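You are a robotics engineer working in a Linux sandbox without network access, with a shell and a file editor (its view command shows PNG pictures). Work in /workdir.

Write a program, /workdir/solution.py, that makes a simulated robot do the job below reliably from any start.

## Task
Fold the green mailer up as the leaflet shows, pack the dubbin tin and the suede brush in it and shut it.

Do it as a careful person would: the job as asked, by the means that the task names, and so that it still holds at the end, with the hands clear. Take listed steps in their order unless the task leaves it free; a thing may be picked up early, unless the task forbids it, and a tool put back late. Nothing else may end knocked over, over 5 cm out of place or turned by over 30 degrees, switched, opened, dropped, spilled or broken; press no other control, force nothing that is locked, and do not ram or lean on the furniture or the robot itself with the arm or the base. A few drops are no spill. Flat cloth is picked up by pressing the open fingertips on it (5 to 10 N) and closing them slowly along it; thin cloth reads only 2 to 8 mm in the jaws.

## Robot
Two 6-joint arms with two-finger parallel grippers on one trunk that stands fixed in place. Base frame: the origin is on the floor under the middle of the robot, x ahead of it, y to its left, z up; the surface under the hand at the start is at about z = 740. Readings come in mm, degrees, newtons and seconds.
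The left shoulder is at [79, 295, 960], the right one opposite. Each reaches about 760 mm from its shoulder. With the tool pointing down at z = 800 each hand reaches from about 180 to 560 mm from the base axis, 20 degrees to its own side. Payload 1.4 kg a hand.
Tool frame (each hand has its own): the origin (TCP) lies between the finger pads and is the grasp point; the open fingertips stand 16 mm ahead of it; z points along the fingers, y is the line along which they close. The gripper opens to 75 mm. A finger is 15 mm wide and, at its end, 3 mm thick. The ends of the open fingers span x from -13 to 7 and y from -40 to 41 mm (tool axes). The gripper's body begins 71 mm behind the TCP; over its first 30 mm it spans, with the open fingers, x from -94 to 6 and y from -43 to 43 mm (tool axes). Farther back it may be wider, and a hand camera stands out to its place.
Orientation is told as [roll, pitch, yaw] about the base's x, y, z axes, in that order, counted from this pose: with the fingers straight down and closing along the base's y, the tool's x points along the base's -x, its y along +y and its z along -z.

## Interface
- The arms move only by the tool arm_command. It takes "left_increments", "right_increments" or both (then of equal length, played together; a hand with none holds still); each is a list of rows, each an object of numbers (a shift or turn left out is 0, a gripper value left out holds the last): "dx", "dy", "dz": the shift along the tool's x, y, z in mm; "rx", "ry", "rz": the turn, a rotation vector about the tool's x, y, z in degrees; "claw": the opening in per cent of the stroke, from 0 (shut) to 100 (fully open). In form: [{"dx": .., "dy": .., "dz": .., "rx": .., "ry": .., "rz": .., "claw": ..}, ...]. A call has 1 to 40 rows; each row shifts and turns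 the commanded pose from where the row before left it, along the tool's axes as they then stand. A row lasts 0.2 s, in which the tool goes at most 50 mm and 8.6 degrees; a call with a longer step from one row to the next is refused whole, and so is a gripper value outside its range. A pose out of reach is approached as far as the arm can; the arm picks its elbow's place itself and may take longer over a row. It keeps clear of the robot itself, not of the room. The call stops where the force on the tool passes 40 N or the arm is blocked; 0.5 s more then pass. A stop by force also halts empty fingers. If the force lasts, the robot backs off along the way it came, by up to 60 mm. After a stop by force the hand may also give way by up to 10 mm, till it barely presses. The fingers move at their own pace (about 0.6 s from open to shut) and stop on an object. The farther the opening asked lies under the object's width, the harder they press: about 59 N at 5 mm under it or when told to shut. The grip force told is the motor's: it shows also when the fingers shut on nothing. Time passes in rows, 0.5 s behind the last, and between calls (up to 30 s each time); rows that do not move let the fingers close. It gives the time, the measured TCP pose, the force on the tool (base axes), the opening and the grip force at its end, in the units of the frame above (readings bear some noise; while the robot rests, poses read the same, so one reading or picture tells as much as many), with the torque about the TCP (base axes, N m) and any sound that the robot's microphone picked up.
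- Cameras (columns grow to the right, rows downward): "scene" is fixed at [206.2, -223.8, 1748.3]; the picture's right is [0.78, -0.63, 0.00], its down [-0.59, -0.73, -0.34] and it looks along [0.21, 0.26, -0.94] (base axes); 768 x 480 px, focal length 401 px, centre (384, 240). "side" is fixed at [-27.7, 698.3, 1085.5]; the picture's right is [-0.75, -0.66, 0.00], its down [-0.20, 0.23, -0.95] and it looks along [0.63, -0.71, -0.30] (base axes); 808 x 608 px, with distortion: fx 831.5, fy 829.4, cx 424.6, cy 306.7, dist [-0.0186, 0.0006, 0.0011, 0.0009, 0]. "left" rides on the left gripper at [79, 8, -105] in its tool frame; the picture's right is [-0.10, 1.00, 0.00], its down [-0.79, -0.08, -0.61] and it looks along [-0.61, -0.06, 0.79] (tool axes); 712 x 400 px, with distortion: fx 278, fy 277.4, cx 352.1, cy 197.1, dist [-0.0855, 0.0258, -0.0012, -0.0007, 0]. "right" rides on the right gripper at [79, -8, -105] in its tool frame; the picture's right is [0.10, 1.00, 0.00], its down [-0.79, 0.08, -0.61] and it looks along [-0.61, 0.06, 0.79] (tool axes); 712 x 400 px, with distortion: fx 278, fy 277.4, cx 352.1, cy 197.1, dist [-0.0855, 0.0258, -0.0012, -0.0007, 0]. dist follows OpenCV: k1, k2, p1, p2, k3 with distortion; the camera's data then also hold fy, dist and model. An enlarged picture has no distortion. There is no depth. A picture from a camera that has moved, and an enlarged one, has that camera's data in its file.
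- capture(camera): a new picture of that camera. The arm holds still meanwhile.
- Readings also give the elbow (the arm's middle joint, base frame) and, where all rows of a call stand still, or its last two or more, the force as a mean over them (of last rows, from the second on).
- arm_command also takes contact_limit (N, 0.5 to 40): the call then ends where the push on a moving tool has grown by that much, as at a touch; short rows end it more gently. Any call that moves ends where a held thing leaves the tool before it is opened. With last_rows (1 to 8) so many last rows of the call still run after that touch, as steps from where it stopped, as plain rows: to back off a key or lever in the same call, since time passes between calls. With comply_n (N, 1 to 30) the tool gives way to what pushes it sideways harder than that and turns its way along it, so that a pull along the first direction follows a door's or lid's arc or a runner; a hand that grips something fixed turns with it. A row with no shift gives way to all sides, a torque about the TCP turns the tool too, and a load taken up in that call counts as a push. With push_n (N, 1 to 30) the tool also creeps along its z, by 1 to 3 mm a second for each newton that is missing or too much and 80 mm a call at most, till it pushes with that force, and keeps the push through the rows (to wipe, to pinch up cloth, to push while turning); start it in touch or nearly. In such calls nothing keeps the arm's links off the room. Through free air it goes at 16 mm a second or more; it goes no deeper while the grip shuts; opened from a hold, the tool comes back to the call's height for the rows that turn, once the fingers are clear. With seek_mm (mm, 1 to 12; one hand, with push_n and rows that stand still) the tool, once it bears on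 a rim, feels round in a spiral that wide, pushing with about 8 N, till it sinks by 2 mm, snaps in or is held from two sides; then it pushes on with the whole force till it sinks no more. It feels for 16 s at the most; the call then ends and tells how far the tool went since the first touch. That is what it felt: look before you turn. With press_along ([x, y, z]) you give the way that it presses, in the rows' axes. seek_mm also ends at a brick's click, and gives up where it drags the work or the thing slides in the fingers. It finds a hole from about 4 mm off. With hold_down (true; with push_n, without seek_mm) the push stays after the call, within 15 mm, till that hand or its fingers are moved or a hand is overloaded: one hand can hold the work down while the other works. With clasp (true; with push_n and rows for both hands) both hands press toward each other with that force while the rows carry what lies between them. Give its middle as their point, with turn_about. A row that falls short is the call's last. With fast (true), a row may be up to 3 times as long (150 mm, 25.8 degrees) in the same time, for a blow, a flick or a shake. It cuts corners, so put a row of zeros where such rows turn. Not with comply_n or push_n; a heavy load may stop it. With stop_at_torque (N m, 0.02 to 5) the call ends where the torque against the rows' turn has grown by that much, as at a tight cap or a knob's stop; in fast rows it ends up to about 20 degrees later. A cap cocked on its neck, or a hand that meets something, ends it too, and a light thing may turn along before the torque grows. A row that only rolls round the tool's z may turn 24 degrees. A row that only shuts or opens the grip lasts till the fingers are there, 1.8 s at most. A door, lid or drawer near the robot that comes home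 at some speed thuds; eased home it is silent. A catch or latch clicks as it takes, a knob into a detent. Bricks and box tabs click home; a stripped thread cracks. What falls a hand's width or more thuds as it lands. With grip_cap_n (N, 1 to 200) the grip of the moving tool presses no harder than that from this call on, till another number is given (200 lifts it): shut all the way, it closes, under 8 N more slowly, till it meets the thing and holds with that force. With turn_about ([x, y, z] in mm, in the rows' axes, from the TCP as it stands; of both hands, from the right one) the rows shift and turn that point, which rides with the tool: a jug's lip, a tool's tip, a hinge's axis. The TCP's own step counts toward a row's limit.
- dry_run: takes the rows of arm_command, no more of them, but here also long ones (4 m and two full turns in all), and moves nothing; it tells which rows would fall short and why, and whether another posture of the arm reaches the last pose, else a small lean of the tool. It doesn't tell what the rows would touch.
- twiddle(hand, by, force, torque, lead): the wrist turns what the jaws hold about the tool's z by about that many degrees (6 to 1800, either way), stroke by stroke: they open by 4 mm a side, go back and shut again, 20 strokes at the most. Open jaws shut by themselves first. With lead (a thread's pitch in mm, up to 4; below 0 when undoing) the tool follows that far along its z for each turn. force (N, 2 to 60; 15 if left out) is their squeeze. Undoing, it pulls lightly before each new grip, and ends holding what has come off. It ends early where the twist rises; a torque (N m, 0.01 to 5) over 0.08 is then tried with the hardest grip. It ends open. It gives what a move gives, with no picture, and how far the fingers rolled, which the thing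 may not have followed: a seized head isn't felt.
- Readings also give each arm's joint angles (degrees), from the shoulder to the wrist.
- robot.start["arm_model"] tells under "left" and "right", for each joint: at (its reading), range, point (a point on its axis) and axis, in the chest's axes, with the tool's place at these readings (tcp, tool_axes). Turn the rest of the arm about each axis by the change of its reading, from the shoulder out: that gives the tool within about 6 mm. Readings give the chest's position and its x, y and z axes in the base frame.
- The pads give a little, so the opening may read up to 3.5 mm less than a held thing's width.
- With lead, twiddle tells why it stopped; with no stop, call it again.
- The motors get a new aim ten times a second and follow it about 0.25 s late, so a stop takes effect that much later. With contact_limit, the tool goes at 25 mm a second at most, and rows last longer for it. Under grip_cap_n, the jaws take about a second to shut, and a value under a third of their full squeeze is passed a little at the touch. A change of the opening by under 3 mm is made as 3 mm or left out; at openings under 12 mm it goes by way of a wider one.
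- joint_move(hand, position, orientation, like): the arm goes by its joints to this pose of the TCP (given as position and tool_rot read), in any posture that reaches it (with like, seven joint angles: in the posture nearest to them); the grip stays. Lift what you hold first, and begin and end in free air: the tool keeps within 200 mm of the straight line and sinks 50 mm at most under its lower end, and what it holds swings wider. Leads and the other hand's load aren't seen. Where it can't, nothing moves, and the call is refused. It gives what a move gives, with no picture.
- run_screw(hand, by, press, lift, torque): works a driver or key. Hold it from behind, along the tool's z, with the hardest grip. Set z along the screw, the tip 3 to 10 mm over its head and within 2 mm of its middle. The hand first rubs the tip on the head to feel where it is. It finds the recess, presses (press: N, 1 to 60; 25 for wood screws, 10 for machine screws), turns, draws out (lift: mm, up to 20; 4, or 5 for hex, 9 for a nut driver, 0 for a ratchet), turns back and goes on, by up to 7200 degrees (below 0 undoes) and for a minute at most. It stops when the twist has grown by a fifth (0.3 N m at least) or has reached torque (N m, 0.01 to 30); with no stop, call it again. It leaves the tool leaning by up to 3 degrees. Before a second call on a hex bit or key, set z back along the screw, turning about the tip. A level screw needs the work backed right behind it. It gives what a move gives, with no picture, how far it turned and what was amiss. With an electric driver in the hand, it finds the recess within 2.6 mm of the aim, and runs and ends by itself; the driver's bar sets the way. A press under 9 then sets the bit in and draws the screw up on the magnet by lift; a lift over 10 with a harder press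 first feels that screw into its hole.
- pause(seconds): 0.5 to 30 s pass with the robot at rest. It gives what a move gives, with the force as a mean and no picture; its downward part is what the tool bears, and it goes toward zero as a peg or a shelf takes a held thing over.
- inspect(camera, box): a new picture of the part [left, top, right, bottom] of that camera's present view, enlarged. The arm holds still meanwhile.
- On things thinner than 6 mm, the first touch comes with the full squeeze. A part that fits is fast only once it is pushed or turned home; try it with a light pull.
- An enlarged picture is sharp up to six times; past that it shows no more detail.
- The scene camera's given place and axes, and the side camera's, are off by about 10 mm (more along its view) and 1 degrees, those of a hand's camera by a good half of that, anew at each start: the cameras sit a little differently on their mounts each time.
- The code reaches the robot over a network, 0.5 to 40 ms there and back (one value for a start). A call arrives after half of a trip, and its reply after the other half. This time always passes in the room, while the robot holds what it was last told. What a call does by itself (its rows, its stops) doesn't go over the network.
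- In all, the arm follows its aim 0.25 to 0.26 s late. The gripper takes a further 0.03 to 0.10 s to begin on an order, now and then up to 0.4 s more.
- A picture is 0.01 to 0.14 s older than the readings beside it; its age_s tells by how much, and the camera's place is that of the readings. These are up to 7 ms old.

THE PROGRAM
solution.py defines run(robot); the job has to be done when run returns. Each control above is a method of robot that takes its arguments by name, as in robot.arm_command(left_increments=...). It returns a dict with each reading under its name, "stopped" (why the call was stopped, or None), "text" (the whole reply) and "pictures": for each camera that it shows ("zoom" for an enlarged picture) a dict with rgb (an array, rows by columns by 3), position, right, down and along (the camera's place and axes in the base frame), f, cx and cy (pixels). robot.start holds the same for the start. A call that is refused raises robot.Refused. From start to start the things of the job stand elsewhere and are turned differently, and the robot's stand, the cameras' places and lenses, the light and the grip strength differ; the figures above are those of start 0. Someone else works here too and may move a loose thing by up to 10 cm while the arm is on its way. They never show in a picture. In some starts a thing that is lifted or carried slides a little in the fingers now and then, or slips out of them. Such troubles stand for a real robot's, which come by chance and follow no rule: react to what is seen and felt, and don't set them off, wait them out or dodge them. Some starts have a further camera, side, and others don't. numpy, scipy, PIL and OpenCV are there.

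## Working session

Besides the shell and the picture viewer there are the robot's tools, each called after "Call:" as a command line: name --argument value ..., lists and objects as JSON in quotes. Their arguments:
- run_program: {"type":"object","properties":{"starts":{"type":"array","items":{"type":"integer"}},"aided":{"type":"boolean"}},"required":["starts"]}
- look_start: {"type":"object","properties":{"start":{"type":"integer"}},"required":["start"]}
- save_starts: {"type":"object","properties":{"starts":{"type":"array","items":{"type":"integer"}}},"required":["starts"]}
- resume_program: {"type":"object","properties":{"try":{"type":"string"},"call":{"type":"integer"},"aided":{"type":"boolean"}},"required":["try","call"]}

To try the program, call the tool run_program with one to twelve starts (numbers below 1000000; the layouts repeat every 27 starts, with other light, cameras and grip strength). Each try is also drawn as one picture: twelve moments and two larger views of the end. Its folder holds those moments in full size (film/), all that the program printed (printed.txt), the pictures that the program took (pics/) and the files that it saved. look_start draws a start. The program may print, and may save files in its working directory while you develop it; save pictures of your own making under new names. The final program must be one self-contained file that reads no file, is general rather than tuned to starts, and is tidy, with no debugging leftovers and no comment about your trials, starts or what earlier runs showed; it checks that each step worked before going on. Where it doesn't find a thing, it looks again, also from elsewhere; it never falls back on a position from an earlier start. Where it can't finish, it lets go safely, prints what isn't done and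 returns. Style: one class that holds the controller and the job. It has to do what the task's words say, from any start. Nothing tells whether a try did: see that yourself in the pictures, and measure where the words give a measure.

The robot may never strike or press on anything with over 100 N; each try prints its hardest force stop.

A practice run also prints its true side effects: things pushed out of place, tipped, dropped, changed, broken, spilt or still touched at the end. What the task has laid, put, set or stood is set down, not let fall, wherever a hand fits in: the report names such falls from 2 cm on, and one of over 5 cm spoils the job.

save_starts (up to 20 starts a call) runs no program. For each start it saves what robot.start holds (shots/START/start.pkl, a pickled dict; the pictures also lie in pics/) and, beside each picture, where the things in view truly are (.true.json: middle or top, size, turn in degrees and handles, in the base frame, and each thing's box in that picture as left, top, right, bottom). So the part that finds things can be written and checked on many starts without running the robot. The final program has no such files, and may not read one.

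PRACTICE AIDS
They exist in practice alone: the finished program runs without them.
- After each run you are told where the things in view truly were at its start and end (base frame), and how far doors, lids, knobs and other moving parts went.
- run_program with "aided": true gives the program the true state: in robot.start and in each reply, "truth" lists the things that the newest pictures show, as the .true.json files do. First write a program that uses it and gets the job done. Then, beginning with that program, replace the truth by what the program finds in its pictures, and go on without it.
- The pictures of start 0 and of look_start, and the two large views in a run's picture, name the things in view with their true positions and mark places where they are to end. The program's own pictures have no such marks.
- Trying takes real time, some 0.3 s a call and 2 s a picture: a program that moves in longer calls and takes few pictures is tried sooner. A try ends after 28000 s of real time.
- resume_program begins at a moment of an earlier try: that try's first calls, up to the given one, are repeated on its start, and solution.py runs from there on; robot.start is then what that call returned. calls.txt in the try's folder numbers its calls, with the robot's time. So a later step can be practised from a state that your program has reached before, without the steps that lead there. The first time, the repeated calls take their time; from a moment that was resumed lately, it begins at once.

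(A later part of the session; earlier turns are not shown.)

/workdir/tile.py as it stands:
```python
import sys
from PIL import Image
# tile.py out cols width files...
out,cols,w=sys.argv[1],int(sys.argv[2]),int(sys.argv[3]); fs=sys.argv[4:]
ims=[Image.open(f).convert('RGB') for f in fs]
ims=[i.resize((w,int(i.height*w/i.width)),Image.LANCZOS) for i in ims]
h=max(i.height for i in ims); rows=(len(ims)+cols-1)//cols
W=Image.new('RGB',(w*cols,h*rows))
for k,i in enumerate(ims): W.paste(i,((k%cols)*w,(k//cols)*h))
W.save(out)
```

```bash
cd /workdir; ls; cat lib1.py; cat e5.py; cat show.sh
```

```text
e1.py
e2.py
e3.py
e4.py
e5.py
e6.py
geo0.py
geo1.py
lay.py
lib0.py
lib1.py
model.py
pics
rect.py
runs
shots
show.sh
solution.py
start0
t1.py
t2.py
tile.py
v
import numpy as np, pickle
from PIL import Image
from scipy.spatial.transform import Rotation as Rot
np.set_printoptions(precision=1,suppress=True,linewidth=200)
DOWN=np.diag([-1.,1,-1]); HANDS=('left','right'); TIP=np.array([0,0,16.])
STIFF=np.array([250,300,300,18,25,8.]); JOINTS=[0,1,3,4,5,6]
def unit(v): v=np.array(v,float); return v/np.linalg.norm(v)
def turn(v): return Rot.from_rotvec(v,degrees=True).as_matrix()
def Rz(a): return turn([0,0,a])
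def rotvec(R): return Rot.from_matrix(R).as_rotvec(degrees=True)
def rpy(*a): return Rot.from_euler('xyz',a,degrees=True).as_matrix()@DOWN
def torpy(R): return Rot.from_matrix(R@DOWN).as_euler('xyz',degrees=True)
def frame(z,x):
    z=unit(z); x=np.array(x,float); x=unit(x-z*(x@z)); return np.stack([x,np.cross(z,x),z],1)
def lean(az,tilt,cam=-90):
    a=np.radians(az)
    return turn(np.array([-np.sin(a),np.cos(a),0])*tilt)@Rz(cam-180)@DOWN
def mR(R): return np.diag([-1.,1,1])@R@np.diag([1.,-1,1])
def proj(p,P):
    d=np.asarray(P,float)-p['position']; z=d@p['along']
    return np.stack([p['cx']+p['f']*(d@p['right'])/z,p['cy']+p['f']*(d@p['down'])/z],-1)
SHORT={'front wall':'F','back wall':'B','lid':'lid','tuck flap':'tuck','left front ear':'lfe','right front ear':'rfe','left back ear':'lbe','right back ear':'rbe','left outer wall':'LO','left wall top':'LT','left inner wall':'LI','right outer wall':'RO','right wall top':'RT','right inner wall':'RI','left lid wing':'lw','right lid wing':'rw'}
def arcy(c,r,a0,a1,n,x,sy,z0=1.5):
    r=np.broadcast_to(np.linspace(*r,n) if np.ndim(r) else r,n)
    return [[x,sy*(c+q*np.cos(np.radians(a))),z0+q*np.sin(np.radians(a))] for q,a in zip(r,np.linspace(a0,a1,n))]
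def arcx(c,r,a0,a1,n,y,z0=1.5): return [[p[1],p[0],p[2]] for p in arcy(c,r,a0,a1,n,y,1,z0)]
class X:
    def __init__(s,robot,model=None):
        s.r=robot; s.last=robot.start; s.model=robot.start.get('arm_model') or AM
        s.cmd={h:s.pose(h) for h in HANDS}; s.pt={h:TIP for h in HANDS}; s.pics={}; s.A={}; s.shown={}; s.quiet=False; s.n=0; s.m=None
        s.note()
    def pose(s,h): return np.array(s.last[h+'_position'],float),rpy(*s.last[h+'_tool_rot'])
    def note(s,r=None):
        T={t['name']:t for t in (r or s.last).get('truth',[])}; s.T=T
        s.m=T.get('green mailer',s.m)
        for k,v in SHORT.items():
            if 'green mailer '+k in T: s.A[v]=round(T['green mailer '+k]['now'])
    def setM(s): s.Mc=np.array(s.m['centre'][:2]+[740.]); s.MR=Rz(s.m['yaw'])
    def state(s,full=False):
        now=dict(s.A,M=(*[int(v) for v in s.m['centre']],int(s.m['yaw']),s.m['tilt']) if s.m else None)
        o=' '.join(f'{k}={v}' for k,v in now.items() if v!=(0 if full else s.shown.get(k,0))); s.shown=now; return o.replace(', ',',')
    def tip(s,h):
        p,R=s.pose(h); return s.MR.T@(p+R@s.pt[h]-s.Mc)
    def aim(s,h):
        p,R=s.cmd[h]; return s.MR.T@(p+R@s.pt[h]-s.Mc)
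    def finger(s,h,R,op,toward): s.pt[h]=np.array([0,np.sign(R[:,1]@np.array(toward,float))*op/2,16.])
    def path(s,h,pts,R=None,op=None,step=30,n=None):
        rows=[]
        if np.ndim(pts[0])==0: pts=[pts]
        for i,p in enumerate(pts):
            p0,R0=s.cmd[h]; R1=R0 if R is None else s.MR@(R[i] if isinstance(R,list) else R)
            a=p0+R0@s.pt[h]; b=s.Mc+s.MR@np.array(p,float); rv=rotvec(R0.T@R1)
            k=n or max(1,int(np.ceil(max(np.linalg.norm(b-a)/step,np.linalg.norm(rv)/7))))
            for j in range(1,k+1):
                Rj=R0@turn(rv*j/k); pj=a+(b-a)*j/k-Rj@s.pt[h]; pc,Rc=s.cmd[h]
                row=dict(zip(('dx','dy','dz','rx','ry','rz'),map(float,np.r_[Rc.T@(pj-pc),rv/k])))
                if op is not None: row['claw']=op/.75
                rows.append(row); s.cmd[h]=(pj,Rj)
        return rows
    def send(s,rows,tag='',**kw):
        n=max(map(len,rows.values()))
        for i in range(0,n,40):
            s.last=s.r.arm_command(**{h+'_increments':(r+[{'dx':0.}]*n)[:n][i:i+40] for h,r in rows.items()},**kw)
            if s.last['stopped']: break
        s.note()
        for h in rows:
            if not s.quiet or (s.last['stopped'] and 'contact_limit' not in kw): s.report(h,tag,len(rows)>1)
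            if s.last['stopped']: s.cmd[h]=(s.pose(h)[0],s.cmd[h][1] if 'contact_limit' in kw else s.pose(h)[1])
        return s.last
    def mv(s,h,pts,R=None,op=None,step=30,n=None,tag='',**kw): return s.send({h:s.path(h,pts,R,op,step,n)},tag,**kw)
    def free(s,h,pts,R=None,op=None,step=40):
        "move in free air; resync if the hand did not arrive"
        q=s.quiet; s.quiet=True
        s.mv(h,pts,R,op,step); goal=s.aim(h); Rg=s.MR.T@s.cmd[h][1]
        for i in range(3):
            if np.linalg.norm(s.tip(h)-goal)<5 and np.linalg.norm(rotvec(s.pose(h)[1].T@s.MR@Rg))<1.8: break
            if i: print('resync',h,s.tip(h)-goal,rotvec(s.pose(h)[1].T@s.MR@Rg)); s.cmd[h]=s.pose(h)
            s.mv(h,[goal,goal,goal],Rg)
        s.quiet=q
    def report(s,h,tag='',both=False):
        f=lambda v:' '.join('%.0f'%x for x in v)
        a=s.tip(h); snd=[l[:70] for l in s.last['text'].split('\n') if not l.startswith(('t:','left_','right_','chest','stopped','left joints','right joints'))]; o=HANDS[h=='left']; Fo=s.MR.T@np.array(s.last[o+'_contact_force'])
        if np.linalg.norm(Fo)>4 and not both: snd.append('other '+f(Fo))
        print(f"{tag} {h[0]} at {f(a[:2])} {a[2]:.1f} e({f(s.aim(h)-a)}) F({f(s.MR.T@np.array(s.last[h+'_contact_force']))}) op{s.last[h+'_opening']:.0f} |",s.state(),(s.last['stopped'] or '')[:9],*snd)
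    def wait(s,t,h=None):
        s.last=s.r.pause(seconds=t); s.note()
        if h: s.report(h,f'wait{t}')
    def give(s,h,F):
        "shift of the command that makes the tool push with F (mailer axes)"
        m=s.model[h]; q=s.last[h+'_joint angles']; R=np.eye(3); t=np.array(s.last['chest position'],float); Jm=[]
        p,Q=s.pose(h); p=p+Q@s.pt[h]
        for i in JOINTS:
            ax=unit(m['axis'][i]); c=np.array(m['point'][i]); Jm.append(np.cross(R@ax,p-R@c-t))
            r=turn(ax*(q[i]-m['at'][i])); t=R@(c-r@c)+t; R=R@r
        Jm=np.array(Jm)@s.MR; F=np.array(F,float)
        return Jm.T@(Jm@F/STIFF/1000)+F*.05
    def touch(s,h,x,y,R=None,op=None,z0=40):
        s.free(h,[[x,y,z0],[x,y,11]],R,op); a=s.aim(h)
        s.mv(h,[x,y,-10],step=3,contact_limit=4,tag='touch')
        z=s.tip(h)[2]; Rc=s.cmd[h][1]; s.cmd[h]=(s.Mc+s.MR@[x,y,z]-Rc@s.pt[h],Rc)
        return z
    def press(s,h,f=15):
        s.mv(h,s.tip(h)+s.give(h,[0,0,-f]),n=3,tag='press')
    def snap(s,cam,box=None,save=True):
        r=s.r.capture(camera=cam) if box is None else s.r.inspect(camera=cam,box=[int(b) for b in box])
        p=r['pictures'][cam if box is None else 'zoom']; s.note(r)
        if box is None: s.pics[cam]=p
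        if save:
            Image.fromarray(p['rgb']).save(f'a{s.n}.png')
            pickle.dump((p,{k:v for k,v in s.last.items() if k!='pictures'},r.get('truth')),open(f'a{s.n}.pkl','wb')); s.n+=1
    def look(s,cam='side',P=(0,20,40),r=170):
        if cam not in s.pics: s.snap(cam,save=False)
        p=s.pics[cam]; W=s.Mc+s.MR@np.array(P,float); c=proj(p,W); k=r*p['f']/((W-p['position'])@p['along'])
        h,w=p['rgb'].shape[:2]; kx=k*w/h
        s.snap(cam,[max(0,c[0]-kx),max(0,c[1]-k),min(w,c[0]+kx),min(h,c[1]+k)])
def run(robot):
    d=X(robot)
    if d.m: d.setM()
    try: go(d)
    finally: print('END',d.state(True)); print('\n'*3000)
AM= {'left': {'at': [15.23, 12.32, 0.0, 97.32, 70.07, 90.26, 14.8], 'range': [[-148.0, 173.0], [-88.0, 118.0], [0.0, 0.0], [2.0, 175.0], [-88.0, 88.0], [2.0, 178.0], [-118.0, 118.0]], 'point': [[60.0, 300.0, -40.9], [79.3, 294.7, 0.0], [79.3, 294.7, 0.0], [133.6, 279.9, 257.9], [375.7, 214.0, 232.1], [414.2, 203.6, 158.3], [376.3, 214.1, 122.8]], 'axis': [[0.0, 0.0, -1.0], [0.2627, 0.9649, 0.0], [0.0, 0.0, 0.0], [0.2627, 0.9649, 0.0], [0.2627, 0.9649, 0.0], [0.9649, -0.2627, 0.0053], [-0.0063, -0.003, 1.0]], 'slides': [False, False, False, False, False, False, False], 'tcp': [333.2, 214.8, -8.4], 'tool_axes': [[-1.0, 0.0076, -0.0063], [0.0075, 1.0, 0.0031], [0.0063, 0.003, -1.0]]}, 'right': {'at': [-21.62, 6.71, 0.0, 104.23, 69.56, 90.55, -21.11], 'range': [[-148.0, 173.0], [-88.0, 118.0], [0.0, 0.0], [2.0, 175.0], [-88.0, 88.0], [2.0, 178.0], [-118.0, 118.0]], 'point': [[60.0, -300.0, -40.9], [78.6, -307.3, 0.0], [78.6, -307.3, 0.0], [107.3, -318.7, 262.2], [339.9, -410.9, 230.7], [376.0, -425.3, 156.4], [338.9, -410.9, 121.4]], 'axis': [[0.0, 0.0, 1.0], [0.3685, 0.9296, 0.0], [0.0, 0.0, 0.0], [0.3685, 0.9296, 0.0], [0.3685, 0.9296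, 0.0], [-0.9296, 0.3685, 0.0085], [-0.0115, -0.0058, -0.9999]], 'slides': [False, False, False, False, False, False, False], 'tcp': [293.4, -411.3, -9.1], 'tool_axes': [[-0.9999, 0.009, 0.0114], [0.0089, 0.9999, -0.0059], [-0.0115, -0.0058, -0.9999]]}}
def slide(d,x,y,yaw,r=85,c=(0,0),f=5,tilt=14,lag=12):
    d.setM(); c0=d.Mc.copy(); yaw0=d.m['yaw']; da=(yaw-yaw0+180)%360-180
    d.Mc=np.array([0,0,740.]); d.MR=np.eye(3); d.pt={h:np.array([3,0,16.]) for h in HANDS}
    pc=c0-d.Mc+Rz(yaw0)@[*c,0]; P={}; R=lean(180,tilt,180); al=[float(v) for v in R.T@[0,0,-1.]]
    for h,s in zip(HANDS,(1,-1)):
        P[h]=pc+Rz(-da/2)@[0,s*r,0]
        d.free(h,[*P[h][:2],120],R,0)
    q=d.quiet; d.quiet=True
    for h in HANDS: P[h][2]=d.touch(h,*P[h][:2])
    d.send({h:d.path(h,P[h],n=3) for h in HANDS},'press',push_n=f,press_along=al); d.quiet=q
    n=int(max(abs(da)/5,np.hypot(x-c0[0],y-c0[1])/8))+1; a=np.array([*c0[:2],0]); b=np.array([x,y,0]); W={}
    for h in HANDS:
        w=[a+(b-a)*t+Rz(da*t)@(P[h]-a) for t in np.arange(0,n+1)/n]; W[h]=w[1:]+[w[-1]+unit(w[-1]-w[-2])*lag]
    d.send({h:d.path(h,W[h],n=1) for h in HANDS},'slide',push_n=f,press_along=al)
    for h in HANDS: d.cmd[h]=(d.cmd[h][0]*[1,1,0]+d.pose(h)[0]*[0,0,1]-[0,0,5],d.cmd[h][1])
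    d.quiet=True
    d.send({h:d.path(h,[d.tip(h)+[0,0,3],d.tip(h)+[0,0,110]],n=3) for h in HANDS},'up'); d.quiet=q
    d.setM(); d.pt={h:TIP for h in HANDS}
def hold(d,h,x,y,R,f=20):
    q=d.quiet; d.quiet=True; d.pt[h]=TIP
    z=d.touch(h,x,y,R,0,40); d.quiet=q
    d.mv(h,[x,y,z],n=5,push_n=f,hold_down=True,press_along=[float(v) for v in R.T@[0,0,-1.]],tag='hold')
def flift(d,h,hinge,out,L,R0,top=48,follow=.5,pre=15,op=75,gap=7):
    "friction-lift a flap; hinge: point on its crease, out: its direction, R0: upright hand"
    out=np.array([*out,0.]); hinge=np.array([*hinge,0.]); up=np.array([0,0,1.]); ax=np.cross(up,out)
    R=turn(ax*10)@R0; d.finger(h,R,op,out); q=d.quiet; d.quiet=True
    p=hinge+out*(L+gap); z=d.touch(h,*p[:2],R,op); d.quiet=q
    d.mv(h,[p+up*(z-1),hinge+out*(L-pre)+up*(z-1)],[R,turn(ax*13)@R0],step=5,tag=f'z{z:.1f} load')
    A=np.linspace(0,top,7)[1:]; dr=lambda a:out*np.cos(np.radians(a))+up*np.sin(np.radians(a))
    d.mv(h,[hinge+up*z+dr(a)*L-dr(a*follow)*pre for a in A],[turn(ax*(13-a*follow))@R0 for a in A],n=1,tag='lift')
    d.mv(h,[hinge+up*z+dr(top)*(L+6),hinge+up*z+dr(top*.7)*(L+14)],turn(ax*10)@R0,step=8,tag='off')
    return z
def go(d):
    slide(d,380,0,-120,f=10,lag=22)
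    d.free('right',[125,165,120],lean(0,10),75)
    hold(d,'left',0,30,lean(190,22),24)
    d.snap('right',save=False); d.setM()
    z=flift(d,'right',(76.8,165),(1,0),39.8,lean(0,0))
    d.snap('right')
R=$(ls -d runs/* | tail -1); echo $R; grep -v '^$' $R/printed.txt | sed 's/stopped in row.*asked;*/TOUCH/; s/ \[\]$//; s/\.0\b//g' | cut -c1-${1:-200}
ls $R/a*.png >/dev/null 2>&1 && python3 tile.py v/a.png ${2:-2} ${3:-600} $(ls $R/a*.png | sort -V)
```

```bash
cd /workdir; cat model.py; cat lib0.py | head -80
```

```text
"""offline kinematics, geometry and viewer"""
import numpy as np, pickle, cv2
from scipy.spatial import ConvexHull
from lib0 import *
def mir(p): return [(-x,y) for x,y in p][::-1]
def flip(p): return [(x,-y) for x,y in p][::-1]
EAR=[(84.8,56.5),(129.6,56.5),(133.4,60.5),(133.4,83.4),(108.7,97.7),(84.8,99)]
WING=[(76.8,105.3),(84,106.6),(89,109.5),(97,116.2),(106,128.5),(116.6,148.3),(116.6,185.1),(76.8,199.5)]
def rect(x0,x1,y0,y1): return [(x0,y0),(x1,y0),(x1,y1),(x0,y1)]
TK=[(72.3,206.1),(72.3,228),(70.7,235),(66.2,242),(59,247),(51,248.5)]
P={'base':(None,None,None,rect(-88.2,88.2,-53.5,53.5)),
 'F':('base',(0,-53.5),(-1,0),rect(-84.8,84.8,-101,-53.5)),
 'B':('base',(0,53.5),(1,0),rect(-84.8,84.8,53.5,102.6)),
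 'lid':('B',(0,102.6),(1,0),rect(-76.8,76.8,102.6,206.1)),
 'tuck':('lid',(0,206.1),(1,0),TK+mir(TK))}
for s,l,m in((1,'r',lambda p:p),(-1,'l',mir)):
    L=l.upper(); ax=(0,-s)
    P[l+'fe']=('F',(s*84.8,0),ax,m(flip(EAR))); P[l+'be']=('B',(s*84.8,0),ax,m(EAR))
    P[L+'O']=('base',(s*88.2,0),ax,m(rect(88.2,137.3,-54,54)))
    P[L+'T']=(L+'O',(s*137.3,0),ax,m(rect(137.3,144,-50.2,50.2)))
    P[L+'I']=(L+'T',(s*144,0),ax,m([(144,-49.7),(189.8,-47),(189.8,47),(144,49.7)]))
    P[l+'w']=('lid',(s*76.8,0),ax,m(WING))
def fk_panels(A):
    T={'base':(np.eye(3),np.zeros(3))}
    for k,(par,pv,ax,poly) in P.items():
        if par is None: continue
        R=Rot.from_rotvec(np.array([*ax,0.])*A.get(k,0),degrees=True).as_matrix(); c=np.array([*pv,1.5])
        Rp,tp=T[par]; T[k]=(Rp@R,Rp@(c-R@c)+tp)
    return T
def onpanel(A,k,x,y,z=1.5):
    R,t=fk_panels(A)[k]; return R@np.array([x,y,z],float)+t
def mailer_parts(A,Mc,MR):
    out={}
    for k,(R,t) in fk_panels(A).items():
        v=np.array([(x,y,z) for x,y in P[k][3] for z in(0,3)],float)
        out[k]=(v@R.T+t)@MR.T+Mc
    return out
def box(x0,x1,y0,y1,z0,z1): return np.array([(x,y,z) for x in(x0,x1) for y in(y0,y1) for z in(z0,z1)],float)
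def cyl(a,b,r,n=10):
    a=np.array(a,float);b=np.array(b,float);F=frame(b-a,[.31,.52,.8]);t=np.arange(n)*2*np.pi/n
    c=r*(np.cos(t)[:,None]*F[:,0]+np.sin(t)[:,None]*F[:,1]); return np.vstack([a+c,b+c])
# finger cross-sections: z, xmin, xmax, thickness
FS=[(16,-7,5,2.6),(-8,-29,6,7),(-34,-54,6,17),(-50,-92,6,23),(-60,-94,6,23)]
def gripper_parts(op,hand):
    o={}
    for s in(1,-1):
        for i in range(len(FS)-1):
            o[f'f{"+" if s>0 else "-"}{i}']=np.array([(x,s*(op/2+y),z) for z,x0,x1,t in FS[i:i+2] for x in(x0,x1) for y in(0,t)],float)
    o['body']=box(-94,6,-41,41,-86,-60)
    o['motor']=cyl((-44,0,-86),(-44,0,-200),30); o['plug']=box(-94,-72,-20,20,-112,-86)
    cy=8 if hand=='left' else -8
    Rc=np.array([[-.1,1,0],[-.79,-.08,-.61],[-.61,-.06,.79]])
    o['cam']=box(-13,13,-13,13,-26,0)@Rc+[79,cy,-105]
    o['stalk']=cyl((-20,0,-122),(82,cy,-116),6,4)
    return o
AM=pickle.load(open('/workdir/shots/0/start.pkl','rb'))['arm_model']
def fk(hand,q):
    m=AM[hand]; R=np.eye(3); t=np.array([0,0,960.]); Ts=[]
    for i in range(7):
        if i!=2:
            r=Rot.from_rotvec(unit(m['axis'][i])*(q[i]-m['at'][i]),degrees=True).as_matrix(); c=np.array(m['point'][i])
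            t=R@(c-r@c)+t; R=R@r
        Ts.append((R,t))
    return R@m['tcp']+t,R@np.array(m['tool_axes']).T,Ts
J=[0,1,3,4,5,6]
def ik(hand,p,Rt,q0=None):
    m=AM[hand]; q=np.array(m['at'] if q0 is None else q0,float); lo,hi=np.array(m['range']).T; lo[3]=20
    for it in range(150):
        pp,R,Ts=fk(hand,q)
        e=np.r_[p-pp,150*Rot.from_matrix(Rt@R.T).as_rotvec()]
        if np.linalg.norm(e)<.3: break
        Jm=np.zeros((6,6))
        for k,i in enumerate(J):
            a=Ts[i][0]@m['axis'][i]; c=Ts[i][0]@m['point'][i]+Ts[i][1]
            Jm[:,k]=np.r_[np.cross(a,pp-c),150*a]
        dq=np.degrees(np.linalg.solve(Jm.T@Jm+25*np.eye(6),Jm.T@e)); dq*=min(1,15/max(abs(dq).max(),1e-9))
        q[J]+=dq; q=np.clip(q,lo,hi)
    return q,np.linalg.norm(e)
def arm_parts(hand,p,R,op,q0=None):
    q,e=ik(hand,p,R,q0); m=AM[hand]; _,_,Ts=fk(hand,q)
    c=[Ts[i][0]@m['point'][i]+Ts[i][1] for i in range(7)]; a=[Ts[i][0]@m['axis'][i] for i in range(7)]
    o={k:v@R.T+p for k,v in gripper_parts(op,hand).items()}
    up=unit(np.cross(c[4]-c[3],a[3]))
    o['upper']=cyl(c[1],c[3],38); o['fore']=cyl(c[3]+up*50*np.sign(up[2]),c[4],36); o['wp']=cyl(c[4]-a[4]*38,c[4]+a[4]*38,36)
    w=c[5]-a[5]*((c[5]-c[4])@a[5]); dr=unit(c[5]-w)
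    o['wy']=cyl(w+dr*25,w+dr*85,32); o['wl']=cyl(c[4]+dr*20,w+dr*45,30)
    return o,q,e
def dist(A,B,it=40):
    "distance of two convex point sets (Gilbert); 0 if they overlap"
    v=A.mean(0)-B.mean(0)
    for _ in range(it):
        w=A[np.argmin(A@v)]-B[np.argmax(B@v)]; dv=v-w; n=dv@dv
        if n<1e-9 or v@dv<.05*np.linalg.norm(v): break
        v=v-dv*min(1,v@dv/n)
        if v@v<.01: return 0.
    u=unit(v); return max(0,(A@u).min()-(B@u).max(),np.linalg.norm(v)-1.5)
def nearest(a,b,lim=60,skip=()):
    out=[]
    for k,A in a.items():
        ra=np.linalg.norm(A-A.mean(0),axis=1).max()
        for l,B in b.items():
            if l in skip or k in skip: continue
            if np.linalg.norm(A.mean(0)-B.mean(0))-ra-np.linalg.norm(B-B.mean(0),axis=1).max()>lim: continue
            out.append((round(float(dist(A,B))),k,l))
    return sorted(o for o in out if o[0]<lim)
def render(parts,eye,at,f=900,size=(500,400),up=(0,0,1)):
    eye=np.array(eye,float); z=unit(np.array(at)-eye); x=unit(np.cross(z,up)); y=np.cross(z,x)
    W,H=size; im=np.full((H,W,3),235,np.uint8); zb=np.zeros((H,W)); U,V=np.meshgrid(np.arange(W),np.arange(H))
    for v,col in parts:
        c=(v-eye)@np.stack([x,y,z],1)
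        if c[:,2].min()<20: continue
        uv=c[:,:2]/c[:,2:]*f+[W/2,H/2]; h=ConvexHull(c)
        for s,eq in zip(h.simplices,h.equations):
            if eq[3]<=0: continue
            m=np.zeros((H,W),np.uint8); cv2.fillConvexPoly(m,np.round(uv[s]*8).astype(np.int32),1,shift=3); m=m>0
            iz=-(eq[0]*(U[m]-W/2)/f+eq[1]*(V[m]-H/2)/f+eq[2])/eq[3]; iz=np.clip(iz,1/c[s,2].max(),1/c[s,2].min())
            ok=iz>zb[m]; yy,xx=V[m][ok],U[m][ok]; zb[yy,xx]=iz[ok]
            im[yy,xx]=np.array(col)*(.55+.45*abs(eq[:3]@unit([.4,.7,.6])))
    return im
class Scene:
    def __init__(s,xc=420,yc=0,yaw=-90): s.Mc=np.array([xc,yc,740.]); s.MR=Rz(yaw); s.ims=[]
    def check(s,tag,A,show=False,**H):
        mp=mailer_parts(A,s.Mc,s.MR); arms={}; txt=tag
        for h,(p,R,op,*pt) in H.items():
            Rw=s.MR@R; arms[h],q,e=arm_parts(h,s.Mc+s.MR@np.array(p,float)-Rw@(pt[0] if pt else TIP),Rw,op)
            low=min((v[:,2].min()-740,k) for k,v in arms[h].items() if k[:2] not in('f+','f-'))
            seen=set(); nn=[]
            for d_,a,b in nearest(arms[h],mp,15):
                if (a[:2],b) not in seen: seen.add((a[:2],b)); nn.append(f'{a}/{b}:{d_}')
            txt+=f"\n  {h[0]} q={np.round(q[J]).astype(int)} {'UNREACH %.0f'%e if e>1 else ''} low={low[0]:.0f}{low[1]} "+' '.join(nn)
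            bm=nearest(arms[h],{'beam':box(-60,130,-480,480,850,900)},30,('upper',))
            if bm: txt+=f' BEAM{bm[0]}'
        if len(arms)==2: txt+=f"\n  LR {nearest(arms['left'],arms['right'])[:2]}"
        print(txt)
        if show:
            parts=[(v,(60,170,90)) for v in mp.values()]+[(v,(220,130,130) if h=='left' else (130,150,230)) for h in arms for v in arms[h].values()]
            c=s.Mc+[0,0,70]
            im=np.hstack([render(parts,c+e,c,1500,(420,330),up) for e,up in(([-1300,0,350],(0,0,1)),([0,-1300,250],(0,0,1)),([0,0,1500],(1,0,0)))])
            cv2.putText(im,tag,(5,18),0,.6,(0,0,0),2); s.ims.append(im); cv2.imwrite('/workdir/v/m.png',np.vstack(s.ims)[...,::-1])
import numpy as np, pickle, time
import cv2
from PIL import Image
from scipy.spatial.transform import Rotation as Rot
np.set_printoptions(precision=1,suppress=True,linewidth=200)
R0=np.diag([-1.,1,-1])
def rpy(r,p,y): return Rot.from_euler('xyz',[r,p,y],degrees=True).as_matrix()@R0
def torpy(R): return Rot.from_matrix(R@R0).as_euler('xyz',degrees=True)
class Dev:
    def __init__(s,robot):
        s.r=robot; s.last=robot.start; s.log=[]
        s.cmd={h:s.pose(h) for h in('left','right')}
    def pose(s,h): return np.array(s.last[h+'_position'],float),rpy(*s.last[h+'_tool_rot'])
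    def rows(s,h,p,R,n=None,claw=None,step=30):
        p0,Ra=s.cmd[h]; p=np.array(p,float)
        rv=Rot.from_matrix(Ra.T@R).as_rotvec(degrees=True)
        n=n or max(1,int(np.ceil(max(np.linalg.norm(p-p0)/step,np.linalg.norm(rv)/7))))
        out=[];Rc=Ra
        for i in range(n):
            d=Rc.T@(p-p0)/n
            row=dict(dx=d[0],dy=d[1],dz=d[2],rx=rv[0]/n,ry=rv[1]/n,rz=rv[2]/n)
            row={k:float(v) for k,v in row.items()}
            if claw is not None: row['claw']=claw
            out.append(row); Rc=Rc@Rot.from_rotvec(rv/n,degrees=True).as_matrix()
        s.cmd[h]=(p,R)
        return out
    def go(s,h,p,R=None,n=None,claw=None,step=30,**kw):
        R=s.cmd[h][1] if R is None else R
        t=time.time()
        s.last=s.r.arm_command(**{h+'_increments':s.rows(h,p,R,n,claw,step)},**kw)
        q,Q=s.pose(h)
        print(h,'cmd',np.array(p,float),torpy(R),'err',q-p,Rot.from_matrix(Q@R.T).as_rotvec(degrees=True),'F',s.last[h+'_contact_force'],'op',s.last[h+'_opening'],s.last['stopped'],'t',s.last['t'],list(s.last['pictures']),round(time.time()-t,2))
        return s.last
    def snap(s,cam,name,box=None):
        r=s.r.capture(camera=cam) if box is None else s.r.inspect(camera=cam,box=[int(b) for b in box])
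        p=r['pictures'][cam if box is None else 'zoom']
        Image.fromarray(p['rgb']).save(name+'.png')
        pickle.dump((p,{k:v for k,v in s.last.items() if k!='pictures'},r.get('truth')),open(name+'.pkl','wb'))
        return r
def proj(p,P):
    d=np.asarray(P,float)-p['position']; z=d@p['along']
    return np.stack([p['cx']+p['f']*(d@p['right'])/z,p['cy']+p['f']*(d@p['down'])/z],-1)
def unit(v): v=np.array(v,float); return v/np.linalg.norm(v)
def Rz(a): return Rot.from_euler('z',a,degrees=True).as_matrix()
def frame(z,x):
    z=unit(z); x=np.array(x,float); x=unit(x-z*(x@z)); return np.stack([x,np.cross(z,x),z],1)
TIP=np.array([0,0,16.])
SHORT={'front wall':'F','back wall':'B','left front ear':'lfe','right front ear':'rfe','left back ear':'lbe','right back ear':'rbe','left outer wall':'LO','right outer wall':'RO','left wall top':'LT','right wall top':'RT','left inner wall':'LI','right inner wall':'RI','lid':'lid','tuck flap':'tuck','left lid wing':'lw','right lid wing':'rw'}
class Exp(Dev):
    pt={'left':TIP,'right':TIP}
    def truth(s):
        return {t['name']:t for t in s.last.get('truth',[])}
    def setM(s):
        m=s.truth()['green mailer']; s.Mc=np.array(m['centre'][:2]+[740.]); s.MR=Rz(m['yaw'])
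    def state(s):
        T=s.truth(); m=T.get('green mailer')
        o=f"M{m['centre']} {m['yaw']} t{m['tilt']} " if m else ''
        return o+' '.join(f"{v}={T['green mailer '+k]['now']:.0f}" for k,v in SHORT.items() if 'green mailer '+k in T and abs(T['green mailer '+k]['now'])>0.5)
    def tip(s,h):
        p,R=s.pose(h); return s.MR.T@(p+R@s.pt[h]-s.Mc)
    def path(s,h,pts,R=None,claw=None,step=30,n=None):
        rows=[]
        if np.ndim(pts[0])==0: pts=[pts]
        for i,p in enumerate(pts):
            Ri=s.cmd[h][1] if R is None else s.MR@(R[i] if isinstance(R,list) else R)
            rows+=s.rows(h,s.Mc+s.MR@np.array(p,float)-Ri@s.pt[h],Ri,n,claw,step)
        return rows
    def mv(s,h,pts,R=None,claw=None,step=30,n=None,tag='',**kw):
        rows=s.path(h,pts,R,claw,step,n)
        for i in range(0,len(rows),40):
            s.last=s.r.arm_command(**{h+'_increments':rows[i:i+40]},**kw)
            if s.last['stopped']: break
        s.report(h,tag)
        if s.last['stopped'] or 'push_n' in kw: s.cmd[h]=(s.pose(h)[0],s.cmd[h][1])
        return s.last
    def report(s,h,tag=''):
        p,R=s.cmd[h]
        print(f"{tag} {h[0]} cmd",s.MR.T@(p+R@s.pt[h]-s.Mc),'at',s.tip(h),'F',s.MR.T@np.array(s.last[h+'_contact_force']),'op',s.last[h+'_opening'],'|',s.state(),'|',(s.last['stopped'] or '')[:50],[(k,v[:150]) for k,v in s.last.items() if 'short' in k])
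    def look(s,name,cam='scene',P=(0,30,0),r=260):
        p=s.pics[cam]; W=s.Mc+s.MR@np.array(P,float); c=proj(p,W); k=r*p['f']/((W-p['position'])@p['along'])
```

```bash
cd /workdir
python3 - <<'E'
import json,glob
for s in range(27):
    T={}
    for f in glob.glob(f'shots/{s}/pics/*scene*.true.json')+glob.glob(f'shots/{s}/*scene*.true.json'):
        j=json.load(open(f)); j=j if isinstance(j,list) else j.get('things',j)
        for t in j: T[t['name']]=t
    o=f'{s}: '
    for k,t in T.items():
        if k.startswith('green mailer '): continue
        c=t.get('centre') or t.get('top')
        o+=f"{k.split()[-1][:5]}({c[0]:.0f},{c[1]:.0f}"+(f",{t.get('yaw',0):.0f}" if 'mailer' in k or 'brush' in k else '')+') '
    print(o)
E
```

```text
0: maile(410,142,-117) tin(665,304) brush(561,-125,64) stud(508,-500) tray(460,-365) stud(552,-500) 
1: maile(440,87,-177) tin(496,318) brush(582,-161,-90) stud(458,-550) tray(410,-415) stud(502,-550) 
2: maile(326,71,-83) tin(312,375) brush(415,-179,-58) stud(452,-500) tray(360,-365) 
3: maile(409,-19,-72) tin(561,219) brush(511,-292,37) stud(508,-600) tray(460,-465) stud(552,-600) 
4: maile(490,136,170) tin(405,355) brush(610,-246,65) stud(508,-500) tray(460,-365) stud(552,-500) 
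5: maile(386,-54,-80) tin(326,242) brush(597,-214,134) stud(458,-600) stud(502,-600) tray(410,-465) 
6: maile(378,-49,-82) tin(581,160) brush(308,-274,98) 
7: maile(534,79,55) tin(557,266) brush(499,-259,17) 
8: maile(512,58,162) tin(473,245) brush(463,-315,24) 
9: maile(351,6,-82) tin(469,288) brush(564,-205,164) stud(458,-600) stud(502,-600) tray(410,-465) 
10: maile(419,41,-50) tin(478,305) brush(341,-263,-125) 
11: maile(534,54,115) tin(502,359) brush(398,-181,-105) 
12: maile(414,-31,-26) tin(442,298) brush(374,-230,81) 
13: maile(435,10,-22) tin(471,350) brush(552,-140,55) stud(508,-500) stud(552,-500) tray(460,-365) 
14: maile(458,-176,146) tin(502,88) brush(588,-410,-96) tray(460,-565) stud(508,-700) stud(552,-700) 
15: maile(433,-43,-120) tin(546,235) brush(588,-262,76) stud(508,-600) tray(460,-465) stud(552,-600) 
16: maile(426,-37,-123) tin(502,208) brush(398,-275,-14) tray(410,-465) 
17: maile(461,112,-84) tin(424,363) brush(735,-163,153) tray(510,-415) 
18: maile(408,117,176) tin(359,303) brush(345,-264,162) 
19: maile(471,-83,-62) tin(547,172) brush(557,-362,46) tray(410,-565) 
20: maile(483,79,-71) tin(496,295) brush(718,-239,-62) stud(558,-600) tray(510,-465) stud(602,-600) 
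21: maile(450,-53,-130) tin(385,248) brush(494,-333,-58) stud(508,-600) tray(460,-465) stud(552,-600) 
22: maile(520,-183,61) tin(460,161) brush(380,-391,-115) tray(410,-565) 
23: maile(437,53,-113) tin(413,266) brush(481,-257,-98) 
24: maile(382,-163,-75) tin(288,195) brush(364,-394,-99) tray(360,-565) 
25: maile(389,-166,-31) tin(628,278) brush(340,-330,-101) 
26: maile(428,93,-41) tin(424,408) brush(330,-187,165) 
```

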